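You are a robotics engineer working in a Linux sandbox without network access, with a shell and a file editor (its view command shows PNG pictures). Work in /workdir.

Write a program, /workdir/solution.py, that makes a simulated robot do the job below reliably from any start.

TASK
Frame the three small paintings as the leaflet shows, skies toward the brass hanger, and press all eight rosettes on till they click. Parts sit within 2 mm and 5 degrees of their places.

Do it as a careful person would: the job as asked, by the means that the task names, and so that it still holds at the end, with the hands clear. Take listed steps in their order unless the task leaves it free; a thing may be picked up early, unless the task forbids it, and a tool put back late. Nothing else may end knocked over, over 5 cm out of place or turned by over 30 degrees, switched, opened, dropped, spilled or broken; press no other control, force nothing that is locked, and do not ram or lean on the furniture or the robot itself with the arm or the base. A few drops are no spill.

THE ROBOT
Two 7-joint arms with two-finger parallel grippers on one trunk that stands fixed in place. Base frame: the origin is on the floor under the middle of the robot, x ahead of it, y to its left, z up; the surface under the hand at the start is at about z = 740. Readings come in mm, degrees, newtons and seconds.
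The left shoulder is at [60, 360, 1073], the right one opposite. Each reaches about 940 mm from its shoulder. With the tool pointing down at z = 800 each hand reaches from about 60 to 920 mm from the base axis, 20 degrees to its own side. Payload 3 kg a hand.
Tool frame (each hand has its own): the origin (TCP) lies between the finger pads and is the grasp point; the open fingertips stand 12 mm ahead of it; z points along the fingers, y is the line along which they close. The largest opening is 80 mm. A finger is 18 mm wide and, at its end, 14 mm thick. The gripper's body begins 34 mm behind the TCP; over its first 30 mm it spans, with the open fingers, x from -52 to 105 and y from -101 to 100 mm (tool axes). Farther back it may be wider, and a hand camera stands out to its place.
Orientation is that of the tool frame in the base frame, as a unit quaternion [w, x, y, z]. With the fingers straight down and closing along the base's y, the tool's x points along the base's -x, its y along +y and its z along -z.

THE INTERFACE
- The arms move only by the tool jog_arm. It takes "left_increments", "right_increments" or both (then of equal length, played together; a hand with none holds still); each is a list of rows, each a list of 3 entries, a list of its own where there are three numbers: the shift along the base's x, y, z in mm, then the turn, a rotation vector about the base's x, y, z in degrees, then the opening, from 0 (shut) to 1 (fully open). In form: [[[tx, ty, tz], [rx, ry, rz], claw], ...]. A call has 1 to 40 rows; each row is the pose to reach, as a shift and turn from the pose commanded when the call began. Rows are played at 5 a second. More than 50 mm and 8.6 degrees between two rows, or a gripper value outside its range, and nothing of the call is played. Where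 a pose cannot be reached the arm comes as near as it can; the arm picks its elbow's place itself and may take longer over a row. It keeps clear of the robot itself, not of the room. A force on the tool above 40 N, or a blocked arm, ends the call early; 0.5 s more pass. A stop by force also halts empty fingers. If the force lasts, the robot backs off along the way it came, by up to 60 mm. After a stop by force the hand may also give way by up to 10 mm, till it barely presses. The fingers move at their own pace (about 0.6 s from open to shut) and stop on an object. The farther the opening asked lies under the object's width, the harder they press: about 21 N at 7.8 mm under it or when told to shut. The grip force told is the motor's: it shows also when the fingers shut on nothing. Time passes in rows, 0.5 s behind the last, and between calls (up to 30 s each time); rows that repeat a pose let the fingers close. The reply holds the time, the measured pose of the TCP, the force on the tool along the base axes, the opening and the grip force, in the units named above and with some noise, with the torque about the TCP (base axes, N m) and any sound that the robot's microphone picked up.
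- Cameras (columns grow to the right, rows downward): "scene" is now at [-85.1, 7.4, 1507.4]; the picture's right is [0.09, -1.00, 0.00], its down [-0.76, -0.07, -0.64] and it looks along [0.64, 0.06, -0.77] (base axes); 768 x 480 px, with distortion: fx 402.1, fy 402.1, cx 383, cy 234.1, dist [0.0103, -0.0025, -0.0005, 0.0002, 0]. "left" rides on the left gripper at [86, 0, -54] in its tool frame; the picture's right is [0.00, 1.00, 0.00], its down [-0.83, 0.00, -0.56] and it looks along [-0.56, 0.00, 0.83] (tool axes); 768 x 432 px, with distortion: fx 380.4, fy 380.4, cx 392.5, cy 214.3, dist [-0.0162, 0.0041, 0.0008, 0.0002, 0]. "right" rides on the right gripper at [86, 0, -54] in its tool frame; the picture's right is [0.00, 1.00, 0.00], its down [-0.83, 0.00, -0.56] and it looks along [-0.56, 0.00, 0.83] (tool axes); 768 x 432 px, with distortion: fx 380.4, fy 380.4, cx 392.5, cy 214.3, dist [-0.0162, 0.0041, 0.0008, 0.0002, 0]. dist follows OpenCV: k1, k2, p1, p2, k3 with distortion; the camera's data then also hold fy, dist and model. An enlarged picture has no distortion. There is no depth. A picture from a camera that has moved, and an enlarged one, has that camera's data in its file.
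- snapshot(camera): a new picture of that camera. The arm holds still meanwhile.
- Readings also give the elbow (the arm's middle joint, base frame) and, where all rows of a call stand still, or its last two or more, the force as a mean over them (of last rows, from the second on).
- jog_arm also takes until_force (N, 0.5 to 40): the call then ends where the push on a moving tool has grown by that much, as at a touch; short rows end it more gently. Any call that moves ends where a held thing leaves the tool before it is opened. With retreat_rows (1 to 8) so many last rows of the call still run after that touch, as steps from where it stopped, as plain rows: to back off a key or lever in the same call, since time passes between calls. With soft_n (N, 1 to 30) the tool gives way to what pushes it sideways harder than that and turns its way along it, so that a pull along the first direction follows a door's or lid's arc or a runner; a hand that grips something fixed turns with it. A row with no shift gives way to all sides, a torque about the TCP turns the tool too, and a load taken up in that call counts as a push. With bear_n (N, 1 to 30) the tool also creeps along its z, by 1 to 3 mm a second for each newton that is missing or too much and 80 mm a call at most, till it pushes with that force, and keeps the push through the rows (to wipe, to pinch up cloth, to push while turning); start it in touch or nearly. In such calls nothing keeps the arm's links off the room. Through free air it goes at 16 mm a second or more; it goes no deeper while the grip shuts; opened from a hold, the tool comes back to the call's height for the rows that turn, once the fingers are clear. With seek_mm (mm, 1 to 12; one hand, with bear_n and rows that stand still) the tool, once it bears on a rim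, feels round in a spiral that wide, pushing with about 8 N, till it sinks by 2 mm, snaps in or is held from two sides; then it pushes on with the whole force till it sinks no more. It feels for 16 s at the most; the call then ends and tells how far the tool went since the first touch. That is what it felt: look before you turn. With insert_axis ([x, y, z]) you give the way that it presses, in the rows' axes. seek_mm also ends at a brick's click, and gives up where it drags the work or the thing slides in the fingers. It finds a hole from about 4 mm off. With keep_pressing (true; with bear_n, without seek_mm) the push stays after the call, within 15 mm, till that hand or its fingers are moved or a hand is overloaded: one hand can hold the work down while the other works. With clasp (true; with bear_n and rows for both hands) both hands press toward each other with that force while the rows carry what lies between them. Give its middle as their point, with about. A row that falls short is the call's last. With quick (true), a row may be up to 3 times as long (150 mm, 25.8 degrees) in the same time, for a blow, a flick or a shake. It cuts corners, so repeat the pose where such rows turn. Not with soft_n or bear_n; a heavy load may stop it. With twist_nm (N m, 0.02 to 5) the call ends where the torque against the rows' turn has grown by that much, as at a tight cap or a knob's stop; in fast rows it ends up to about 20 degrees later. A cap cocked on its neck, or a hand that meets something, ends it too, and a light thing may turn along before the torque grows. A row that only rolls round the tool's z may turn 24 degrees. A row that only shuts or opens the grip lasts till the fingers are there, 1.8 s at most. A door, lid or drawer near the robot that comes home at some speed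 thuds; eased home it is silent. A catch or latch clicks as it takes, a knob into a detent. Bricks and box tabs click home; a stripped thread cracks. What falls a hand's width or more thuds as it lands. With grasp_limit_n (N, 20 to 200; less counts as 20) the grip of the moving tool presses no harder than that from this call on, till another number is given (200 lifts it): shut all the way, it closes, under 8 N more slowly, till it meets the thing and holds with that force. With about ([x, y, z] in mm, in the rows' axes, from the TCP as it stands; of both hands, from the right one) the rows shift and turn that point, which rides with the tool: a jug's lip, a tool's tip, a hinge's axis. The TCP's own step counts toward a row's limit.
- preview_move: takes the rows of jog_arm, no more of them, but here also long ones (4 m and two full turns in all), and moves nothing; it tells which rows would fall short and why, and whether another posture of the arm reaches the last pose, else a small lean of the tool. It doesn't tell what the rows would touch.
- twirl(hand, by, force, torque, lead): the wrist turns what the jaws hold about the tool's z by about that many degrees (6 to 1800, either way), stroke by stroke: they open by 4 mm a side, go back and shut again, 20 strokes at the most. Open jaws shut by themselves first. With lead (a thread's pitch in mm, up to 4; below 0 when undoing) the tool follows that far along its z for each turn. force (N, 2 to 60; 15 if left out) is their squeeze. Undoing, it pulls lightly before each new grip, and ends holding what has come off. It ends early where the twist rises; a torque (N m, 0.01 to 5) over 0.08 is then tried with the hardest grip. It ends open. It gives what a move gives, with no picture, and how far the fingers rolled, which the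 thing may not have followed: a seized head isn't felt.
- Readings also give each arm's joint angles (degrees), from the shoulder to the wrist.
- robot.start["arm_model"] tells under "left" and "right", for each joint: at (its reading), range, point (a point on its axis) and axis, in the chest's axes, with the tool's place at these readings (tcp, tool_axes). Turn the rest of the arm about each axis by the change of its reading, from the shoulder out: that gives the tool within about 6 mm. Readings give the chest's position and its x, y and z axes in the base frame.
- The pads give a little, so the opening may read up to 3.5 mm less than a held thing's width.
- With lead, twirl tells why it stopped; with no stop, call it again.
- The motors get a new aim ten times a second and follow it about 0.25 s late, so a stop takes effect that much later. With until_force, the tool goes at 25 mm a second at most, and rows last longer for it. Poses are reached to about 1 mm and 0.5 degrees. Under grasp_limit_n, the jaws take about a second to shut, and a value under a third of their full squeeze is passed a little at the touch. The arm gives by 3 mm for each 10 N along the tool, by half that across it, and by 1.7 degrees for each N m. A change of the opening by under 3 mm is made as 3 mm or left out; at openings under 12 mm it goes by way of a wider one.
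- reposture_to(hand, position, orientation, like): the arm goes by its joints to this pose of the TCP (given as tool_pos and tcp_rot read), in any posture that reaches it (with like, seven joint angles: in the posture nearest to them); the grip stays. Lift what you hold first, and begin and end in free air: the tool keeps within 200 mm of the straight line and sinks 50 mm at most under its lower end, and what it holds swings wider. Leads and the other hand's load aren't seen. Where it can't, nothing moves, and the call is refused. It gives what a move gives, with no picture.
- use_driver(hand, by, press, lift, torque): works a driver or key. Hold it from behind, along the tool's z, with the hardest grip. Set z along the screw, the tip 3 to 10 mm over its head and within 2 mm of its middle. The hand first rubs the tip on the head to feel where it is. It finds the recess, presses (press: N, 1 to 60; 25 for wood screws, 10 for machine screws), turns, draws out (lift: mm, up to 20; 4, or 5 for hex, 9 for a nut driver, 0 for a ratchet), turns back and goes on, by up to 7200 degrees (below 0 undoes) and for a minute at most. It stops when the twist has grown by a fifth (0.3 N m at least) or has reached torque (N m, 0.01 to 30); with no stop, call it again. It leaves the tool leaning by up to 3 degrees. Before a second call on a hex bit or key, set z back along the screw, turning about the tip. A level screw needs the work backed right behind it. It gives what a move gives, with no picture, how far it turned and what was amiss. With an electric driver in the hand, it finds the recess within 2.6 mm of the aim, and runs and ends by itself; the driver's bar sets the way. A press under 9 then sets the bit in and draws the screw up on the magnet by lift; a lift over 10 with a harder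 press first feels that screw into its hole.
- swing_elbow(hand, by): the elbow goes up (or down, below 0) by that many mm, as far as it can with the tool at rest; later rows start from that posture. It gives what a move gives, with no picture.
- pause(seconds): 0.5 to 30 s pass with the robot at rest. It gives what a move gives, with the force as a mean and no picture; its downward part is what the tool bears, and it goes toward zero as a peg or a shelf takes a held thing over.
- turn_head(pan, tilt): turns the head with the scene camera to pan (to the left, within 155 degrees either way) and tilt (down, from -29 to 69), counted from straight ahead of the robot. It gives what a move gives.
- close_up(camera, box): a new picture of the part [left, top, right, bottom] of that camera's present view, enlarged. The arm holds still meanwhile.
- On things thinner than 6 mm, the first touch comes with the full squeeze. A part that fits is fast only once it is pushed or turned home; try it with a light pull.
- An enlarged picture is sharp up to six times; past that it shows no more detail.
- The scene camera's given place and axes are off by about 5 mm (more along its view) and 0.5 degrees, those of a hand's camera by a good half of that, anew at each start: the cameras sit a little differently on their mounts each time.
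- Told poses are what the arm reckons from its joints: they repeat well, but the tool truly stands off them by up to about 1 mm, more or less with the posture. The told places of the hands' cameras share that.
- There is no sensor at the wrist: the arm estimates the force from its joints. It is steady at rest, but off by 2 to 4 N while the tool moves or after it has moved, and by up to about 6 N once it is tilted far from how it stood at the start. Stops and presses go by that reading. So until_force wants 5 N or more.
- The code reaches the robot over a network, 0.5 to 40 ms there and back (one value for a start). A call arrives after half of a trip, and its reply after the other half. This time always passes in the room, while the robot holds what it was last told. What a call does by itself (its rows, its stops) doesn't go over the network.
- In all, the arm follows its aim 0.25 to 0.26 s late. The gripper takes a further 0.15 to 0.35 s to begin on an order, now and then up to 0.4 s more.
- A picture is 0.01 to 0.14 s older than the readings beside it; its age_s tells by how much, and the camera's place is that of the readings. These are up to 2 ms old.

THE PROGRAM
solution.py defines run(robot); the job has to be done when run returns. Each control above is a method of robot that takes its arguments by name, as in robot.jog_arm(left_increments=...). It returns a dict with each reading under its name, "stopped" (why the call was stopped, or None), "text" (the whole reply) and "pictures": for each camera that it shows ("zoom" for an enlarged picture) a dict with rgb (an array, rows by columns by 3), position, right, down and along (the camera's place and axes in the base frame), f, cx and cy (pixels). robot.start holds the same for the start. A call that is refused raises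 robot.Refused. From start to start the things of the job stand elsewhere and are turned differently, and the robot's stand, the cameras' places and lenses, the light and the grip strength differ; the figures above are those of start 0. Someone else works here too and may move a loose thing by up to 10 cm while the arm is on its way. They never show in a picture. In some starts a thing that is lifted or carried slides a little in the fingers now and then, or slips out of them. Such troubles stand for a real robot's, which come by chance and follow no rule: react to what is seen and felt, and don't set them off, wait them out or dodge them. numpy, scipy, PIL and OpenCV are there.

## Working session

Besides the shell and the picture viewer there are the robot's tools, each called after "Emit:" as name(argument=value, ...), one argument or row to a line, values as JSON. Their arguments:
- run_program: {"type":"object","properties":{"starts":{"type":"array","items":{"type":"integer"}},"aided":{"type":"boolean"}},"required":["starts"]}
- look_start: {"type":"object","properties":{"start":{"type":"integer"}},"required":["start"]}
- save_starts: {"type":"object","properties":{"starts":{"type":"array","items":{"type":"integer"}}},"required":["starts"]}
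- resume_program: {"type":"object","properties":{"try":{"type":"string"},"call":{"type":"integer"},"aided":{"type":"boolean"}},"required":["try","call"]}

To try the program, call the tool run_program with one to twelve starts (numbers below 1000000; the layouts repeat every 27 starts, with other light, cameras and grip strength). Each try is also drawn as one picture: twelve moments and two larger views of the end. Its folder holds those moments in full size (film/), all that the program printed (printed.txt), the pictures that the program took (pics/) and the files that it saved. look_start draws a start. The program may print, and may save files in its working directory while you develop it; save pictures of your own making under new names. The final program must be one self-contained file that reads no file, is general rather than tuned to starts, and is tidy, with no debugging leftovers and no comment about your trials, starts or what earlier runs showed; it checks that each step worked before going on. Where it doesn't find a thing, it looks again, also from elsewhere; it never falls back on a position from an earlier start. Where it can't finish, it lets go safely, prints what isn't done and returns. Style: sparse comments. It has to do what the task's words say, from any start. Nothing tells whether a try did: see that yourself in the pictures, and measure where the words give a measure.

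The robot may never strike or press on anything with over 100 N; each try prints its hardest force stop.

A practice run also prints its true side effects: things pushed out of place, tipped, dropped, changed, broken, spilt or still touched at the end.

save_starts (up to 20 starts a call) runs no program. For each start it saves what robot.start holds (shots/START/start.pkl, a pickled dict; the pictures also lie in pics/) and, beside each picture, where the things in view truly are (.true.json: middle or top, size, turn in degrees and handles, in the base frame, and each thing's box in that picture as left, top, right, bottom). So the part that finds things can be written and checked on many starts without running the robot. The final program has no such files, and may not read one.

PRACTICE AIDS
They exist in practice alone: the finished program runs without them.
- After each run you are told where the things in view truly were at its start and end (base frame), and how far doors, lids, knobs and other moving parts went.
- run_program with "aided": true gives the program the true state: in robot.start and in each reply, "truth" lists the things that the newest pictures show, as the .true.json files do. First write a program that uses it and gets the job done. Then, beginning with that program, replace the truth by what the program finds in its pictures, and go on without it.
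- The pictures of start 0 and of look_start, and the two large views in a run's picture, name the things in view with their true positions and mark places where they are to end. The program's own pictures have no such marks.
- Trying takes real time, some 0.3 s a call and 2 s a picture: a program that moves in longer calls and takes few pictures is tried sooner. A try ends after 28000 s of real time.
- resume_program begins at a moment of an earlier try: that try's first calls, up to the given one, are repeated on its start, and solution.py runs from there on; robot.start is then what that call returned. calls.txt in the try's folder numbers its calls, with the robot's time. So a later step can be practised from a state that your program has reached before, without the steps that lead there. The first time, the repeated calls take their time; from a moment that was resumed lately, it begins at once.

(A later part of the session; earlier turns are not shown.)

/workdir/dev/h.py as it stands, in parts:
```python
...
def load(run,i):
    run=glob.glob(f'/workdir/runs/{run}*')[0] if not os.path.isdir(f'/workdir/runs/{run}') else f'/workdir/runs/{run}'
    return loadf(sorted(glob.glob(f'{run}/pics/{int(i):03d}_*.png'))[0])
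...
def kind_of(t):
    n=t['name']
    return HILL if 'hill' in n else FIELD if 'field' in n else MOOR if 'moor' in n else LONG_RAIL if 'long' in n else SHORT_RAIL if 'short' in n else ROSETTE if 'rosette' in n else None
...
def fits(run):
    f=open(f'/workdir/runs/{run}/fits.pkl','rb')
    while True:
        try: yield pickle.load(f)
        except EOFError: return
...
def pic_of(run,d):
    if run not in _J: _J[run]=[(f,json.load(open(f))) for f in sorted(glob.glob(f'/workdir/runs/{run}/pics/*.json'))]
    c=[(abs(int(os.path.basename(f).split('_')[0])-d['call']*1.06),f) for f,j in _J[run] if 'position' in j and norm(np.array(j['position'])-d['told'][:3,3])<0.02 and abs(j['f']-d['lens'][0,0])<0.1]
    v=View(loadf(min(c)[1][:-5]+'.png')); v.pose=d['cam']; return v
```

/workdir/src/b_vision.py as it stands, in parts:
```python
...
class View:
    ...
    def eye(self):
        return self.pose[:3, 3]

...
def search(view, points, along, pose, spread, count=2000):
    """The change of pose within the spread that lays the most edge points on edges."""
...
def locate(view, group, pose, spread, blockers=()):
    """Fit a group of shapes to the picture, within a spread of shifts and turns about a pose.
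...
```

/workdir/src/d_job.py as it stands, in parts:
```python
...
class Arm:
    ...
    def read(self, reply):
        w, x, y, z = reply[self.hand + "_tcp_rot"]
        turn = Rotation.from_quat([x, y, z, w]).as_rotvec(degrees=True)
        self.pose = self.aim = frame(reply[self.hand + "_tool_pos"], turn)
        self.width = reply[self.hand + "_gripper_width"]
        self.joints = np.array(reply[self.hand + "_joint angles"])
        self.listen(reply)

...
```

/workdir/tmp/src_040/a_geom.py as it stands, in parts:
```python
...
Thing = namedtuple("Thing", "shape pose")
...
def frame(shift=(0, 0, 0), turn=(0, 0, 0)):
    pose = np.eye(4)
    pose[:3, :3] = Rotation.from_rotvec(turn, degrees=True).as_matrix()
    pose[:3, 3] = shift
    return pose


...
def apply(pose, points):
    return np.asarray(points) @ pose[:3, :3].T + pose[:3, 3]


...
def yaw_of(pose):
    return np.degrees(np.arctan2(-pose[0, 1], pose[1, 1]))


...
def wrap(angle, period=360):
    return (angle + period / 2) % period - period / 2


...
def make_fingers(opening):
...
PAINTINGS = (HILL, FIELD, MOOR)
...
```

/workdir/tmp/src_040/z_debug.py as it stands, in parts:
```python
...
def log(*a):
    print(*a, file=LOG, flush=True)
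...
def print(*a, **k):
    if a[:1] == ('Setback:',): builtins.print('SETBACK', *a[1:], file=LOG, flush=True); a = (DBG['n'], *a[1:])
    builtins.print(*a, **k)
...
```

```bash
cd /workdir && cat src/z_debug.py; cat dev/h.py; cat dev/y9.py; cat dev/y8.py; cat exp/base.py
```

```text
# ======== debug ========
import time, traceback, sys, os, pickle
np.set_printoptions(precision=2, suppress=True, linewidth=220)
LOG = open('log.txt', 'w')
DBG = dict(truth=[], n=0, pic=0, img=0)
def log(*a):
    print(*a, file=LOG, flush=True)
def p6(T): return np.r_[T[:3, 3], turn_of(T)]
def true_near(name, pos):
    c = [t for t in DBG['truth'] if name.split()[0] in t['name']]
    if not c: return ''
    t = min(c, key=lambda t: norm(np.array(t['centre'][:2]) - pos[:2]))
    return 'truth %s yaw %s tilt %s z %s' % (t['centre'], t['yaw'], t['tilt'], t['foot_top_z'])
class Spy:
    def __init__(s, robot): s.r = robot; s.start = robot.start; s.Refused = robot.Refused
    def __getattr__(s, name):
        def call(**kw):
            DBG['n'] += 1
            r = getattr(s.r, name)(**kw)
            if r.get('truth'):
                DBG['truth'] = r['truth']
                pickle.dump((DBG['n'], r['truth']), TRUTHLOG); TRUTHLOG.flush()
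            extra = [l[:230] for l in r['text'].split('\n') if not l.startswith(('left', 'right', 'chest', 'head', 'time', 'stop'))]
            if name in ('snapshot', 'close_up'):
                DBG['last_pic'] = DBG['n']
                return r
            h = kw.get('hand') or ('left' if 'left_increments' in kw else 'right')
            opts = {k: v for k, v in kw.items() if not k.endswith('increments') and name == 'jog_arm'}
            rows = kw.get(h + '_increments', [[0, 0, 0]])
            log('  #%d %s %s n%d' % (DBG['n'], name[:4], h[0], len(rows)), np.array(rows[-1][0]), opts or '', '->', r[h + '_tool_pos'], 'w', r[h + '_gripper_width'], 'F', r[h + '_force'], 't', r['time'], r['stopped'] or '', *extra)
            return r
        return call
_locate = locate
def locate(view, group, pose, spread, blockers=()):
    out, q = _locate(view, group, pose, spread, blockers)
    caller = [f.name for f in traceback.extract_stack()[-5:-1] if f.name not in ('locate_one', '<listcomp>', 'relocate')][-1]
    if caller not in ('find_parts', 'locate_fallen', 'borne_out'):
        name = getattr(group[0].shape, 'name', 'board' if group[0].shape is BOARD else 'leaflet')
        at = out @ group[0].pose
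        DBG['img'] += 1
        log('    fit%d %s %s q %.2f d' % (DBG['img'], caller, name, q), p6(inv(pose) @ out), 'at', np.r_[at[:3, 3], yaw_of(at)], true_near(name, at[:3, 3]) if caller in ('inspect', 'looks_seated', 'approach') else '')
        if name != 'leaflet':
            im = np.ascontiguousarray((np.clip(view.rgb / 255, 0, 1) ** .75 * 255).astype('u1')[:, :, ::-1])
            P, D = visible_edges(view, group, out, blockers)
            for u, v in view.project(P, out): im[int(round(v)), int(round(u))] = (0, 255, 0)
            cv2.imwrite('fit%03d.jpg' % DBG['img'], im, [1, 88])
            pickle.dump(dict(call=DBG['last_pic'], told=view.told, cam=view.pose, lens=view.lens, name=name, pose=pose, spread=spread, out=out), FITLOG); FITLOG.flush()
    return out, q
FITLOG = open('fits.pkl', 'wb'); TRUTHLOG = open('truth.pkl', 'wb')
def spy(cls, name, show=None):
    f = getattr(cls, name)
    def g(s, *a, **k):
        t0 = time.time(); r = f(s, *a, **k)
        if show: log(name, show(s, r, *a), '(%.1fs)' % (time.time() - t0))
        return r
    setattr(cls, name, g)
def show_part(p):
    return '%s at %s tip %.0f foot %.1f' % (p.shape.name, np.r_[middle(p), heading(p)], tipping(p), foot_height(p) - TABLE)
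def show_plan(s, p, *a):
    if p.cost == np.inf: return 'NO PLAN'
    return '%s %s -> %s cost %.1f %s tool %s open %.0f grip %s' % (p.act.upper(), show_part(p.part), (p.slot.pose if p.slot else np.reshape(p.goal, (-1, 4, 4))[0])[:2, 3], p.cost, p.grasp.hand, np.r_[p.grasp.pose[:3, 3], yaw_of(p.grasp.pose)], p.grasp.opening, turn_of(p.grasp.pose @ DOWN) if p.grasp.grip is None else np.r_[p.grasp.grip[0, 3], p.grasp.grip[2, 3], 180 - lean_of(p.grasp.grip)])
spy(Job, 'choose', show_plan); spy(Job, 'approach', show_plan)
spy(Job, 'examine', lambda s, r, g, eye: '%s guess %s -> %s %s' % (g.shape.name, np.r_[middle(g), heading(g)], r and show_part(s.examined[-1]), true_near(g.shape.name, middle(g))))
def save_fit(view, group, out, blockers):
    DBG['img'] += 1
    im = np.ascontiguousarray((np.clip(view.rgb / 255, 0, 1) ** .75 * 255).astype('u1')[:, :, ::-1])
    P, D = visible_edges(view, group, out, blockers)
    for u, v in view.project(P, out): im[int(round(v)), int(round(u))] = (0, 255, 0)
    cv2.imwrite('fit%03d.jpg' % DBG['img'], im, [1, 88])
_borne = borne_out
CANDS = []
def borne_out(part, looks):
    q, part = _borne(part, looks)
    CANDS.append((q, part, looks))
    return q, part
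_examine = Job.examine
def examine(s, *a):
    CANDS.clear()
    r = _examine(s, *a)
    shown = []
    for q, part, looks in sorted(CANDS, key=lambda c: -c[0]):
        if len(shown) < 2 and all(norm(middle(part) - middle(o)) > 6 or abs(tipping(part) - tipping(o)) > 12 for o in shown):
            shown.append(part)
            for view, blockers in looks: save_fit(view, [Thing(part.shape, SAME)], part.pose, blockers)
            log('    fit%d likeliest #%d q %.2f' % (DBG['img'], DBG['last_pic'], q), show_part(part))
    return r
Job.examine = examine
spy(Job, 'survey', lambda s, r: '%d loose of %d, %d examined' % (len(s.loose), len(s.open_slots()), len(s.examined)))
spy(Job, 'calibrate_head', lambda s, r: 'scene error %s' % p6(s.scene_error))
spy(Job, 'prepare', lambda s, r: (p6(s.board), p6(inv(s.board) @ s.leaflet), [k.shape.name for k in s.slots[:3]], [p6(a.error) for a in s.arms.values()]))
spy(Arm, 'measure_load', lambda s, r, *a: 'tool in part %s tip %.0f' % (p6(inv(s.held.pose) @ DOWN), tipping(s.load())))
spy(Job, 'sight', lambda s, r, arm, *a: '%s xy %.2f top %.2f' % (p6(inv(r[0]) @ arm.load().pose), norm(r[1][:, :2], axis=1).max(), r[1][:, 2].max()))
import builtins
def print(*a, **k):
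    if a[:1] == ('Setback:',): builtins.print('SETBACK', *a[1:], file=LOG, flush=True); a = (DBG['n'], *a[1:])
    builtins.print(*a, **k)
_run = run
def run(robot):
    t0 = time.time()
    try: _run(Spy(robot))
    except Exception: log(traceback.format_exc()); print('EXC', traceback.format_exc()[-200:])
    log('END %.0fs calls %d' % (time.time() - t0, DBG['n']))
import sys,json,glob,time,os
src=''.join(open(f).read() for f in sorted(glob.glob('/workdir/src/[a-y]_*.py')))
exec(compile(src,'core','exec'))
np.set_printoptions(precision=2,suppress=True,linewidth=200)
def loadf(f):
    p=json.load(open(f[:-4]+'.json')); p['rgb']=cv2.imread(f)[:,:,::-1].copy(); return p
def load(run,i):
    run=glob.glob(f'/workdir/runs/{run}*')[0] if not os.path.isdir(f'/workdir/runs/{run}') else f'/workdir/runs/{run}'
    return loadf(sorted(glob.glob(f'{run}/pics/{int(i):03d}_*.png'))[0])
def draw(view,items,blockers=(),gamma=.75,up=1):
    im=np.ascontiguousarray((np.clip(view.rgb/255,0,1)**gamma*255).astype('u1')[:,:,::-1])
    if up!=1: im=cv2.resize(im,None,fx=up,fy=up,interpolation=cv2.INTER_CUBIC)
    for k,(group,pose) in enumerate(items):
        P,D=visible_edges(view,group,pose,blockers)
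        for u,v in (view.project(P,pose)+.5)*up-.5: im[int(round(v)),int(round(u))]=[(0,255,0),(255,255,0),(255,0,255)][k%3]
    return im
def mont(I,cols,name='/workdir/tmp/a.png'):
    h=max(i.shape[0] for i in I); w=max(i.shape[1] for i in I)
    I=[cv2.copyMakeBorder(i,0,h-i.shape[0],0,w-i.shape[1],0) for i in I]
    while len(I)%cols: I.append(I[0]*0)
    cv2.imwrite(name,np.vstack([np.hstack(I[j:j+cols]) for j in range(0,len(I),cols)]))
def p6(T): return np.r_[T[:3,3],turn_of(T)]
def kind_of(t):
    n=t['name']
    return HILL if 'hill' in n else FIELD if 'field' in n else MOOR if 'moor' in n else LONG_RAIL if 'long' in n else SHORT_RAIL if 'short' in n else ROSETTE if 'rosette' in n else None
def true_thing(t):
    k=kind_of(t); return Thing(k,flat(t['centre'][0],t['centre'][1],TABLE,t['yaw']+(90 if k in PAINTINGS else 18 if k is ROSETTE else 0)))
def alone(shape): return [Thing(shape, SAME)]
import pickle
def fits(run):
    f=open(f'/workdir/runs/{run}/fits.pkl','rb')
    while True:
        try: yield pickle.load(f)
        except EOFError: return
_J={}
def pic_of(run,d):
    if run not in _J: _J[run]=[(f,json.load(open(f))) for f in sorted(glob.glob(f'/workdir/runs/{run}/pics/*.json'))]
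    c=[(abs(int(os.path.basename(f).split('_')[0])-d['call']*1.06),f) for f,j in _J[run] if 'position' in j and norm(np.array(j['position'])-d['told'][:3,3])<0.02 and abs(j['f']-d['lens'][0,0])<0.1]
    v=View(loadf(min(c)[1][:-5]+'.png')); v.pose=d['cam']; return v
import sys,cv2,numpy as np
I=[]
for a in sys.argv[1:]:
    run,f=a.split(':'); im=cv2.imread(f'/workdir/runs/{run}/fit{int(f):03d}.jpg')[120:432,170:610]
    im=cv2.resize(im,None,fx=1.5,fy=1.5,interpolation=cv2.INTER_CUBIC); cv2.putText(im,a[4:],(5,25),0,.8,(0,255,255),2); I.append(im)
while len(I)%3: I.append(I[0]*0)
cv2.imwrite('/workdir/tmp/a.png',np.vstack([np.hstack(I[j:j+3]) for j in range(0,len(I),3)]))
import glob,re,sys,numpy as np
R=[]
for f in sorted(sum([glob.glob(f'/workdir/runs/{p}_*/log.txt') for p in sys.argv[1:]],[])):
    L=[l for l in open(f) if l.startswith('  #')]
    for a,b,c in zip(L,L[1:],L[2:]):
        if "'until_force': 28" in b:
            z=lambda l:float(re.search(r'-> \[([^\]]*)\]',l)[1].split(',')[2]); F=lambda l:float(re.search(r'F \[([^\]]*)\]',l)[1].split(',')[2])
            R.append((z(a)-z(b),F(b),F(b)-F(c),F(a)-F(c),'stopped' in b,'snap' in b,float(re.search(r' w ([\d.]+)',b)[1])>9,f.split('/')[-2],b.split()[0]))
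A=np.array([r[:7] for r in R],float); np.set_printoptions(precision=1,suppress=True,linewidth=200)
for st in (0,1):
    B=A[(A[:,4]==st)&(A[:,6]==1)]; print('stopped',st,len(B),'snaps',B[:,5].sum())
    for k,n in enumerate(('sunk','F after','F rel','F before')): print('  ',n,np.percentile(B[:,k],[0,2,10,50,90,98,100]))
print('shut presses',(A[:,6]==0).sum()); print([r[7:]+(round(r[0],1),r[5]) for r in R if not r[6]][:12])
print(sorted([(round(r[2],1),round(r[0],1),*r[7:]) for r in R])[:6])

def resumed(robot, board, leaflet, errors, nplaced):
    robot.start['pictures'] = robot.snapshot(camera='scene')['pictures']
    job = Job(robot)
    job.board = flat(*board); job.leaflet = job.board @ flat(*leaflet)
    for a, e in zip(job.arms.values(), errors): a.error = frame(e[:3], e[3:])
    job.slots = [Thing(kind, flat(0, y, 6)) for kind, y in zip(PAINTINGS, (75, 0, -75))]
    job.slots += [Thing(LONG_RAIL, flat(x, 0, 9, 90)) for x in (50, -50)]
    job.slots += [Thing(SHORT_RAIL, flat(0, y, 9)) for _, y in PINS[::2]]
    job.slots += [Thing(ROSETTE, flat(x, y, 27)) for x, y in PINS]
    job.placed = job.slots[:nplaced]
    view = job.table_view()
    seen, q = locate(view, [Thing(BOARD, SAME), *job.placed], job.board, (25, 25, 15, .5, .5, 2))
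    _, job.scene_error = calibrate([(view, seen)], job.board, (0.01,) * 3, (4, 4, 9, 0.5, 0.5, 0.5))
    return job

def take(job, kind):
    part = min((p for p in job.loose if p.shape is kind and lies_flat(p)), key=lambda p: norm(middle(p)[:2] - (520, 0)))
    plan = job.plan_aside(part)
    arm = job.arms[plan.grasp.hand]
    plan = job.approach(arm, plan); job.pick(arm, plan); job.forget(plan.part)
    return arm

def tidy(job, n=8):
    acts = []
    for k in range(n):
        try:
            job.empty_hands(); job.survey()
            if all(lies_flat(p) for p in job.loose) and not job.missing():
                break
            survey, job.survey = job.survey, lambda: None
            acts.append('%d' % max(tipping(p) for p in job.loose) if not job.missing() else 'missing')
            try:
                if job.missing(): continue
                plan = job.choose()
                if plan.act in ('fit', None): acts.append('noplan'); break
                acts.append(plan.act)
                job.step()
            finally: job.survey = survey
        except Setback as e:
            log('SETBACK', e); acts.append('!')
    else: acts.append('GAVE UP')
    log('TIDY', acts); print(DBG['n'], ' '.join(acts))
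    return acts
```

```bash
cd /workdir && grep -n "fit8[5-9] \|fit9[0-9] \|fit10[0-2] " runs/042_start80/log.txt | cut -c1-170; echo; sed -n "$(grep -n 'fit87 ' runs/042_start80/log.txt | cut -d: -f1),$(grep -n 'fit104 ' runs/042_start80/log.txt | cut -d: -f1)p" runs/042_start80/log.txt | grep -v "^    fit" | cut -c1-200
```

```text
142:    fit85 approach field painting q 0.79 d [ 0.1   0.08  0.09 -0.01 -0.09 -0.21] at [ 473.72 -238.31  740.09   60.98] truth [472.0, -240.0, 744.0] yaw -29.0 tilt 0 z 
147:    fit86 measure_load field painting q 0.62 d [ 0.05 -0.46  0.44 -0.06  0.12 -0.08] at [ 474.1  -237.5   752.06   61.22] 
148:    fit87 measure_load field painting q 0.82 d [-0.15 -0.9   0.21 -0.27  1.92 -0.97] at [ 474.48 -238.11  751.53   60.33] 
152:    fit88 measure_load field painting q 0.40 d [ 0.15 -0.09  0.22 -0.04  0.16  0.13] at [712.46  80.23 755.45   0.1 ] 
153:    fit89 measure_load field painting q 0.61 d [ 3.61  0.35 -2.03  0.17 -1.24  0.61] at [716.04  80.78 753.46   0.58] 
154:    fit90 measure_load field painting q 0.65 d [ 0.46  2.55 -0.66  0.66  0.82  2.87] at [712.69  83.42 754.46   2.84] 
155:    fit91 measure_load field painting q 0.69 d [ 0.67  2.14 -0.09  1.09 -0.14  2.13] at [712.99  82.92 755.2    2.1 ] 
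157:    fit92 measure_board board q 0.85 d [0.27 0.44 0.54 0.02 0.01 0.02] at [712.25  81.33 740.54  -0.01] 
160:    fit93 measure_load field painting q 0.62 d [ 0.03 -0.1   0.09 -0.01 -0.03 -0.02] at [712.6   80.46 755.43  -0.25] 
161:    fit94 measure_load field painting q 0.62 d [-0.01 -0.06  0.22  0.3  -0.14  0.18] at [712.57  80.57 755.58  -0.05] 
163:    fit95 measure_board board q 0.83 d [-0.07 -0.    0.56  0.02  0.03  0.02] at [712.19  81.33 740.56   0.01] 
166:    fit96 measure_load field painting q 0.61 d [-0.19 -0.16 -0.16 -0.02 -0.05  0.03] at [712.42  81.66 755.58   0.31] 
167:    fit97 measure_load field painting q 0.64 d [ 0.36 -0.46 -0.47  0.12 -0.33  0.15] at [712.99  81.41 755.34   0.43] 
169:    fit98 measure_board board q 0.82 d [-0.43 -0.07  0.8   0.06  0.06  0.02] at [711.76  81.26 740.8    0.03] 
174:    fit99 measure_load field painting q 0.57 d [ 0.05  0.35 -0.17 -0.    0.19  0.01] at [711.61  81.95 746.84   0.33] 
175:    fit100 measure_load field painting q 0.63 d [ 1.21 -0.22 -1.3  -0.27  0.75 -0.21] at [712.72  81.3  745.58   0.11] 
176:    fit101 measure_load field painting q 0.72 d [-3.03  2.11  2.59  0.82 -0.36  0.63] at [708.56  83.92 749.72   0.95] 
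178:    fit102 measure_board board q 0.77 d [ 0.2   0.44  0.62  0.01  0.   -0.01] at [711.95  81.7  740.62   0.02] 

measure_load tool in part [-10.28   0.84  17.37   0.36 -11.92   0.95] tip 0 (0.1s)
  #76 jog_ r n21 [232.91 327.39  31.47]  -> [701.4, 81.1, 800.8] w 56.7 F [-0.2, -0.8, -0.1] t 154.5 
  #77 jog_ r n2 [  0.31   0.19 -28.43] {'until_force': 8} -> [702.0, 80.7, 772.6] w 56.7 F [-0.6, 0.0, 0.1] t 156.3 
measure_load tool in part [-13.57   0.12  19.47   0.13 -10.68   0.36] tip 0 (0.1s)
sight [ 3.78 -0.55  6.92  0.14 -1.39  0.58] xy 4.18 top 7.76 (2.4s)
  #79 jog_ r n2 [-3.03  0.15  2.64] {'until_force': 8} -> [699.0, 80.7, 774.8] w 56.7 F [0.2, -0.4, -0.3] t 157.5 
measure_load tool in part [-13.59   0.22  19.38   0.14 -10.65   0.37] tip 0 (0.1s)
sight [ 0.41 -0.86  8.87  0.09 -0.04 -0.26] xy 1.14 top 8.94 (3.5s)
  #81 jog_ r n2 [-0.4   0.83  0.14] {'until_force': 8} -> [699.0, 82.1, 775.1] w 56.7 F [0.2, -0.5, 0.0] t 158.6 
measure_load tool in part [-13.39   0.37  19.54   0.16 -10.6    0.34] tip 0 (0.1s)
sight [ 0.64  0.41  8.78 -0.48 -0.13  0.27] xy 0.96 top 9.09 (1.8s)
  #83 jog_ r n2 [-0.21  0.06 -2.59] {'until_force': 8} -> [698.0, 81.8, 772.9] w 56.7 F [0.1, -0.8, -0.1] t 159.6 
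  #84 jog_ r n3 [ 0.  0. -6.] {'until_force': 9} -> [698.1, 81.9, 766.8] w 56.7 F [0.2, -0.5, 0.3] t 160.8 
  #85 jog_ r n2 [ 0.  0. -1.] {'until_force': 9} -> [698.2, 82.0, 766.6] w 56.7 F [0.4, -0.9, 2.1] t 161.7 
measure_load tool in part [-13.49   0.02  19.7    0.16 -10.79   0.33] tip 0 (0.1s)
sight [-0.35  0.25  0.22 -0.32  0.24  0.31] xy 0.66 top 0.51 (2.0s)
  #87 jog_ r n3 [-0.2   0.4   1.24]  -> [698.1, 82.0, 766.5] w 61.7 F [0.0, -0.3, 0.2] t 163.0 
  #88 jog_ r n3 [ 0.  0. 45.]  -> [698.0, 82.1, 811.9] w 61.7 F [-0.1, -1.0, -0.7] t 164.1 
  #89 jog_ r n3 [0. 0. 0.]  -> [698.1, 82.3, 812.0] w 0.0 F [-0.1, -0.9, -0.8] t 165.8 
  #90 jog_ r n4 [ 0.  0. 15.]  -> [698.2, 82.2, 826.8] w 79.7 F [-0.5, -1.4, -0.4] t 167.2 
```

```bash
cd /workdir && cat src/a_geom.py
```

```text
"""Assemble the triple picture frame: paintings, long rails, short rails, rosettes.

Lengths are in mm, angles in degrees, poses are 4x4 matrices in the robot's base frame.
"""
import itertools
import re
from collections import Counter, namedtuple
from contextlib import suppress
from copy import copy
from functools import cached_property, lru_cache

import cv2
import numpy as np
from numpy.linalg import inv, norm
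from scipy.ndimage import maximum_filter, maximum_filter1d
from scipy.optimize import least_squares
from scipy.spatial.transform import Rotation

TABLE = 740.0
SIDE = {"left": 1, "right": -1}
SAME = np.eye(4)
DOWN = np.diag([-1.0, 1.0, -1.0, 1.0])

Thing = namedtuple("Thing", "shape pose")


# ---------------------------------------------------------------- poses

def frame(shift=(0, 0, 0), turn=(0, 0, 0)):
    pose = np.eye(4)
    pose[:3, :3] = Rotation.from_rotvec(turn, degrees=True).as_matrix()
    pose[:3, 3] = shift
    return pose


def flat(x=0.0, y=0.0, z=0.0, yaw=0.0):
    c, s = np.cos(np.radians(yaw)), np.sin(np.radians(yaw))
    return np.array([[c, -s, 0, x], [s, c, 0, y], [0, 0, 1, z], [0, 0, 0, 1]])


def raised(pose, by):
    return flat(z=by) @ pose


def apply(pose, points):
    return np.asarray(points) @ pose[:3, :3].T + pose[:3, 3]


def turn_of(pose):
    return Rotation.from_matrix(pose[:3, :3]).as_rotvec(degrees=True)


def yaw_of(pose):
    return np.degrees(np.arctan2(-pose[0, 1], pose[1, 1]))


def lean_of(pose):
    return np.degrees(np.arccos(np.clip(pose[2, 2], -1, 1)))


def wrap(angle, period=360):
    return (angle + period / 2) % period - period / 2


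def gap(a, b):
    """Distance and angle between two poses."""
    return norm(a[:3, 3] - b[:3, 3]), norm(turn_of(inv(a) @ b))


# ---------------------------------------------------------------- shapes

def box(x, y, z):
    """A box from three spans; a single number is a half width."""
    return np.array([(-s, s) if np.isscalar(s) else sorted(s) for s in (x, y, z)], float).T


def corners(solid):
    return np.array(list(itertools.product(*solid.T)))


def patch(x, y, z):
    """A level grid of points over two spans."""
    xs, ys = np.linspace(*box(x, y, 0)[:, :2], 7).T
    return np.stack(np.broadcast_arrays(xs[:, None], ys, z), -1)


def line(a, b):
    a, b = np.array(a, float), np.array(b, float)
    length = norm(b - a)
    count = max(1, round(length / np.clip(length / 12, 1.5, 6)))
    points = a + np.outer((np.arange(count) + 0.5) / count, b - a)
    return np.hstack([points, np.tile((b - a) / length, (count, 1))])


def ring(x, y, z, radius, count=24, wave=0.0):
    def at(angle):
        r = radius + wave * np.cos(10 * angle)
        return np.c_[x + r * np.cos(angle), y + r * np.sin(angle), np.full(count, z)]
    angle = np.arange(count) * 2 * np.pi / count
    along = at(angle + 0.01) - at(angle - 0.01)
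    return np.hstack([at(angle), along / norm(along, axis=1)[:, None]])


def box_edges(solids):
    """Points and directions along the edges of a union of boxes."""
    solids = np.array(solids)
    edges = np.vstack([line(a, b) for solid in solids
                       for a, b in itertools.combinations(corners(solid), 2) if (a != b).sum() == 1])
    edges = np.unique(edges.round(4), axis=0)
    points, along = edges[:, :3], edges[:, 3:]
    filled = 0
    for u, v in itertools.product((-0.05, 0.05), repeat=2):
        probe = (points + 0.01 * along + u * np.roll(along, 1, 1) + v * np.roll(along, 2, 1))[:, None]
        filled = filled + ((probe > solids[:, 0]) & (probe < solids[:, 1])).all(2).any(1)
    return edges[filled % 2 == 1]


def stripes(x0, x1):
    lines = [line((x0, y, 18), (x1, y, 18)) for y in (-9.4, -7.6, 7.6, 9.4)]
    return lines + [line((x, y - 0.9, 18), (x, y + 0.9, 18)) for x in (x0, x1) for y in (-8.5, 8.5)]


class Shape:
    """Boxes that fill a thing, the edges that show on it, and its upright round posts."""

    def __init__(self, solids, edges=(), posts=()):
        self.solids = np.array(solids).reshape(-1, 2, 3)
        self.edges = np.vstack([np.zeros((0, 6)), *edges])
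        self.posts = posts

    def outline(self, eye):
        edges = [self.edges]
        for x, y, radius, z0, z1 in self.posts:
            across = np.array([y - eye[1], eye[0] - x])
            across *= radius / norm(across)
            edges += [line((*foot, z0), (*foot, z1)) for foot in ((x, y) + across, (x, y) - across)]
        return np.vstack(edges)

    def hides(self, points, eye):
        ray = eye - points
        ray = np.where(np.abs(ray) < 1e-6, 1e-6, ray)[:, None]
        a = (self.solids[:, 0] + 0.03 - points[:, None]) / ray
        b = (self.solids[:, 1] - 0.03 - points[:, None]) / ray
        enter, leave = np.minimum(a, b).max(2), np.maximum(a, b).min(2)
        return ((leave > np.maximum(enter, 0)) & (enter < 1)).any(1)


class Kind(Shape):
    """A loose part: x is its length, the fingers close along y, z starts at its foot.

    bands: its colours along x against the table; tips: fingertip heights over its foot, the
    shallow one first; spots: where along x it can be gripped; period: its symmetry about z.
    """

    def __init__(self, name, size, bands, tips, spots, period, *geometry):
        super().__init__(*geometry)
        self.name, self.size, self.bands = name, np.array(size, float), np.array(bands)
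        self.tips, self.spots, self.period = tips, spots, period
        self.bulk = box(size[0] / 2, size[1] / 2, (0, size[2]))
        self.hull = np.vstack([corners(solid) for solid in self.solids])


def make_painting(name, bands):
    solids = [box(41.5, 29, (0, 9))]
    return Kind(name + " painting", (83, 58, 9), bands, (4.2, 1.8), (0, 10, -10, 20, -20, 30, -30),
                360, solids, [box_edges(solids)])


def make_long_rail():
    solids = [box(146.5, 7.5, (0, 6.4)), box(146.5, 12, (6.4, 9))]
    marks = [ring(x, 0, 9, 2.72) for x in (-112.5, -37.5, 37.5, 112.5)]
    for x0, x1 in ((-146.5, -125), (-100, -50), (-25, 25), (50, 100), (125, 146.5)):
        solids.append(box((x0, x1), 12, (9, 18)))
        marks += stripes(max(x0 + 3, -142.8), min(x1 - 3, 142.8))
    spots = (0, 15, -15, 60, -60, 75, -75, 90, -90, 136, -136)
    return Kind("long rail", (293, 24, 18), [WALNUT], (8.5, 3), spots, 180,
                solids, [box_edges(solids), *marks])


def make_short_rail():
    solids = [box(84, 12, (9, 18))]
    for span in ((-84, -62.5), (-37.5, 37.5), (62.5, 84)):
        solids += [box(span, 12, (6.5, 9)), box(span, 7.7, (0, 6.5))]
    marks = [ring(x, 0, 18, 3.0, 36) for x in (-50, 50)] + stripes(-80.5, 80.5)
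    spots = (0, 12, -12, 24, -24, 40, -40, 55, -55, 74, -74)
    return Kind("short rail", (168, 24, 18), [WALNUT], (8.5, 3), spots, 180,
                solids, [box_edges(solids), *marks])


def make_rosette():
    solids = [box(x, y, (0, 8.2)) for x, y in ((9.2, 2), (8.1, 4.7), (6.6, 6.6), (4.7, 8.1), (2, 9.2))]
    solids += [box(5.6, 5.6, (8.2, 10)), box(2.8, 2.8, (10, 12.6))]
    marks = [ring(0, 0, 0, 9.84, 100, 0.4), ring(0, 0, 9.86, 8.58, 80, 0.38), ring(0, 0, 10.6, 4.46, 40),
             ring(0, 0, 0, 2.75, 24)]
    return Kind("rosette", (20, 20, 13.4), [BRASS], (3, 5.5), (0,), 36, solids, marks, [(0, 0, 10, 0.5, 8)])


def make_board():
    solids = [box(62.8, 125, (0, 6))] + [box((42.35 * s, 62.8 * s), 125, (6, 9)) for s in (-1, 1)]
    for span in ((-125, -104.85), (-45.15, -29.85), (29.85, 45.15), (104.85, 125)):
        solids.append(box(42.35, span, (6, 9)))
    edges = box_edges(solids)
    marks = [edges[edges[:, 2] > 5]] + [ring(x, y, PIN_TOP, 1.25, 8) for x, y in PINS]
    solids += [box((x - 2, x + 2), (y - 2, y + 2), (9, PIN_TOP - 0.5)) for x, y in PINS]
    return Shape(solids, marks, [(x, y, 2.5, 10, PIN_TOP - 2) for x, y in PINS])


def make_cleats():
    solids = [box((62 * s, 82.5 * s), (49 * t, 101 * t), (0, 7.3)) for s in (-1, 1) for t in (-1, 1)]
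    solids += [box(36, (124 * s, 144.5 * s), (0, 7.3)) for s in (-1, 1)]
    return Shape(solids + [box((62, 90), 11.5, (0, 7.3))])


def make_fingers(opening):
    solids = []
    for s in (-1, 1):
        inner = opening / 2 + 0.6
        solids += [box(9.5, (s * inner, s * (inner + 14)), (-7, 12)),
                   box(11, (s * (inner + 3), s * (inner + 21)), (-16, -7)),
                   box(12, (s * (inner + 5), s * (inner + 28)), (-34, -16))]
    return Shape(solids)


def on_leaflet(across, up):
    across, up = np.broadcast_arrays(across, up)
    return np.stack([0.5075 * up, across, 3 + 0.8616 * up], -1)


def make_leaflet():
    lines = [((-210, v), (210, v)) for v in (0, 299)] + [((u, 0), (u, 299)) for u in (-210, 210)]
    lines += [((-201, v), (201, v)) for v in (6.5, 138, 269)]
    lines += [((u, 6.5), (u, 269)) for u in (-201, 100.5, 201)]
    lines += [((u, 138), (u, 269)) for u in (0, -100.5)] + [((-50.5, 6.5), (-50.5, 138))]
    return Shape([], [line(on_leaflet(*a), on_leaflet(*b)) for a, b in lines])


PINS = [(x, y) for y in (112.5, 37.5, -37.5, -112.5) for x in (50, -50)]
PIN_TOP = 34.5

# Colours are log ratios to the table: brightness, red over green, green over blue.
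WALNUT, BRASS, PINE = (-0.85, 0.24, 0.06), (-0.5, 0.17, 0.5), (0.0, 0.11, 0.17)
HILL = make_painting("hill", [(-0.3, -0.18, 0.18), (-0.2, -0.18, 0.06), (0.1, -0.15, -0.18)])
FIELD = make_painting("field", [(-0.2, 0.18, 0.53), (-0.15, 0.12, 0.39), (0.15, 0.01, 0.03)])
MOOR = make_painting("moor", [(-0.38, 0.18, -0.22), (-0.2, 0.13, -0.12), (-0.22, 0.05, -0.17)])
PAINTINGS = (HILL, FIELD, MOOR)
LONG_RAIL, SHORT_RAIL, ROSETTE = make_long_rail(), make_short_rail(), make_rosette()
RAILS = (LONG_RAIL, SHORT_RAIL)
BOARD, CLEATS, LEAFLET = make_board(), make_cleats(), make_leaflet()
LEAFLET_CARD = Thing(Shape([box((0, 4), 211, (0, 299))]), frame((0, 0, 3), (0, 30.5, 0)))
LEAFLET_BULK = Shape([box((0.589 * z - 5, 330), 212, (z, z + 6)) for z in range(0, 268, 6)])


def middle(part):
    return apply(part.pose, (0, 0, part.shape.size[2] / 2))


def heading(part):
    return np.degrees(np.arctan2(part.pose[1, 0], part.pose[0, 0]))


def lowest(part):
    return apply(part.pose, part.shape.hull)[:, 2].min()


def foot_height(part):
    """The height of the highest corner of a part's foot."""
    return apply(part.pose, corners(part.shape.bulk)[::2])[:, 2].max()


def lies_flat(part):
    return foot_height(part) < TABLE + 0.1


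def tipping(part):
    """By how much a rosette has tipped over, or a rail about its length."""
    x, y, z = part.pose[2, :3]
    return 0 if part.shape in PAINTINGS else np.degrees(np.arctan2(np.hypot(x * (part.shape is ROSETTE), y), z))


def is_tipped(part):
    return tipping(part) > 15


def same_place(a, b):
    turn = 0 if a.shape is ROSETTE else wrap(heading(a) - heading(b), 180)
    return a.shape is b.shape and norm(middle(a) - middle(b)) < 13 and abs(turn) < 5
```

```bash
cd /workdir && cat > dev/z1.py <<'EOF'
exec(open('/workdir/dev/h.py').read())
import re
from multiprocessing import Pool
CAM=np.eye(4); CAM[:3,:3]=np.array([[0,1,0],[-.829,0,-.559],[-.559,0,.829]]).T; CAM[:3,3]=[86,0,-54]
KIND={k.name:k for k in PAINTINGS}
def truths(run):
    f=open(f'/workdir/runs/{run}/truth.pkl','rb'); T={}
    while True:
        try: n,t=pickle.load(f); T[n]=t
        except EOFError: return T
def one(run):
    T=truths(run); out=[]; F=list(fits(run)); first=True
    for i,d in enumerate(F):
        if d['name'] in KIND and np.allclose(d['spread'],.2):
            k=KIND[d['name']]; v=pic_of(run,d); tool=v.told=d['told']@inv(CAM)
            t=[t for t in T.get(d['call'],[]) if kind_of(t) is k]
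            if not t: continue
            t=t[0]
            bl=[Thing(make_fingers(56.7),tool)]
            res=[]
            for sp in ((.2,)*6,(5,.7,2,.7,3,.7),(5,2,2,2,3,2),(5,2.5,2,1.5,3,2.5),(14,3,5,3,10,4),(30,3,8,3,20,4)):
                px=apply(inv(d['pose']),tool[:3,3])
                # pivot offset from the recorded prior
                piv=PIV[(run,i)]
                pose,q=locate(v,[Thing(k,inv(frame(piv)))],d['pose'],sp,bl)
                P=pose@inv(frame(piv)); e=apply(P,(0,0,4.5))-t['centre']
                res.append((q,*e,wrap(yaw_of(P)-t['yaw']-90,180)))
            out.append((run,d['call'],np.array(res)))
    return out
PIV={}
runs=[os.path.basename(r) for p in sys.argv[1:] for r in sorted(glob.glob(f'/workdir/runs/{p}_*'))]
for run in runs:
    L=[l for l in open(f'/workdir/runs/{run}/log.txt') if l.startswith('    fit') and 'likeliest' not in l and ' leaflet ' not in l]
    for i,(d,l) in enumerate(zip(fits(run),L)):
        if d['name'] in KIND and np.allclose(d['spread'],.2):
            at=np.array([float(x) for x in re.search(r'at \[([^\]]*)\]',l)[1].split()])
            PIV[(run,i)]=-apply(inv(d['out']),at[:3])
with Pool(3) as p: R=sum(p.map(one,runs),[])
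pickle.dump(R,open('/workdir/tmp/z1.pkl','wb')); print(len(R))
EOF
nproc; free -g | head -2; time python3 dev/z1.py 040 042
```

```text
2
               total        used        free      shared  buff/cache   available
Mem:               3           0           3           0           0           3
306
real	0m31.410s
user	0m49.478s
sys	0m2.773s
```

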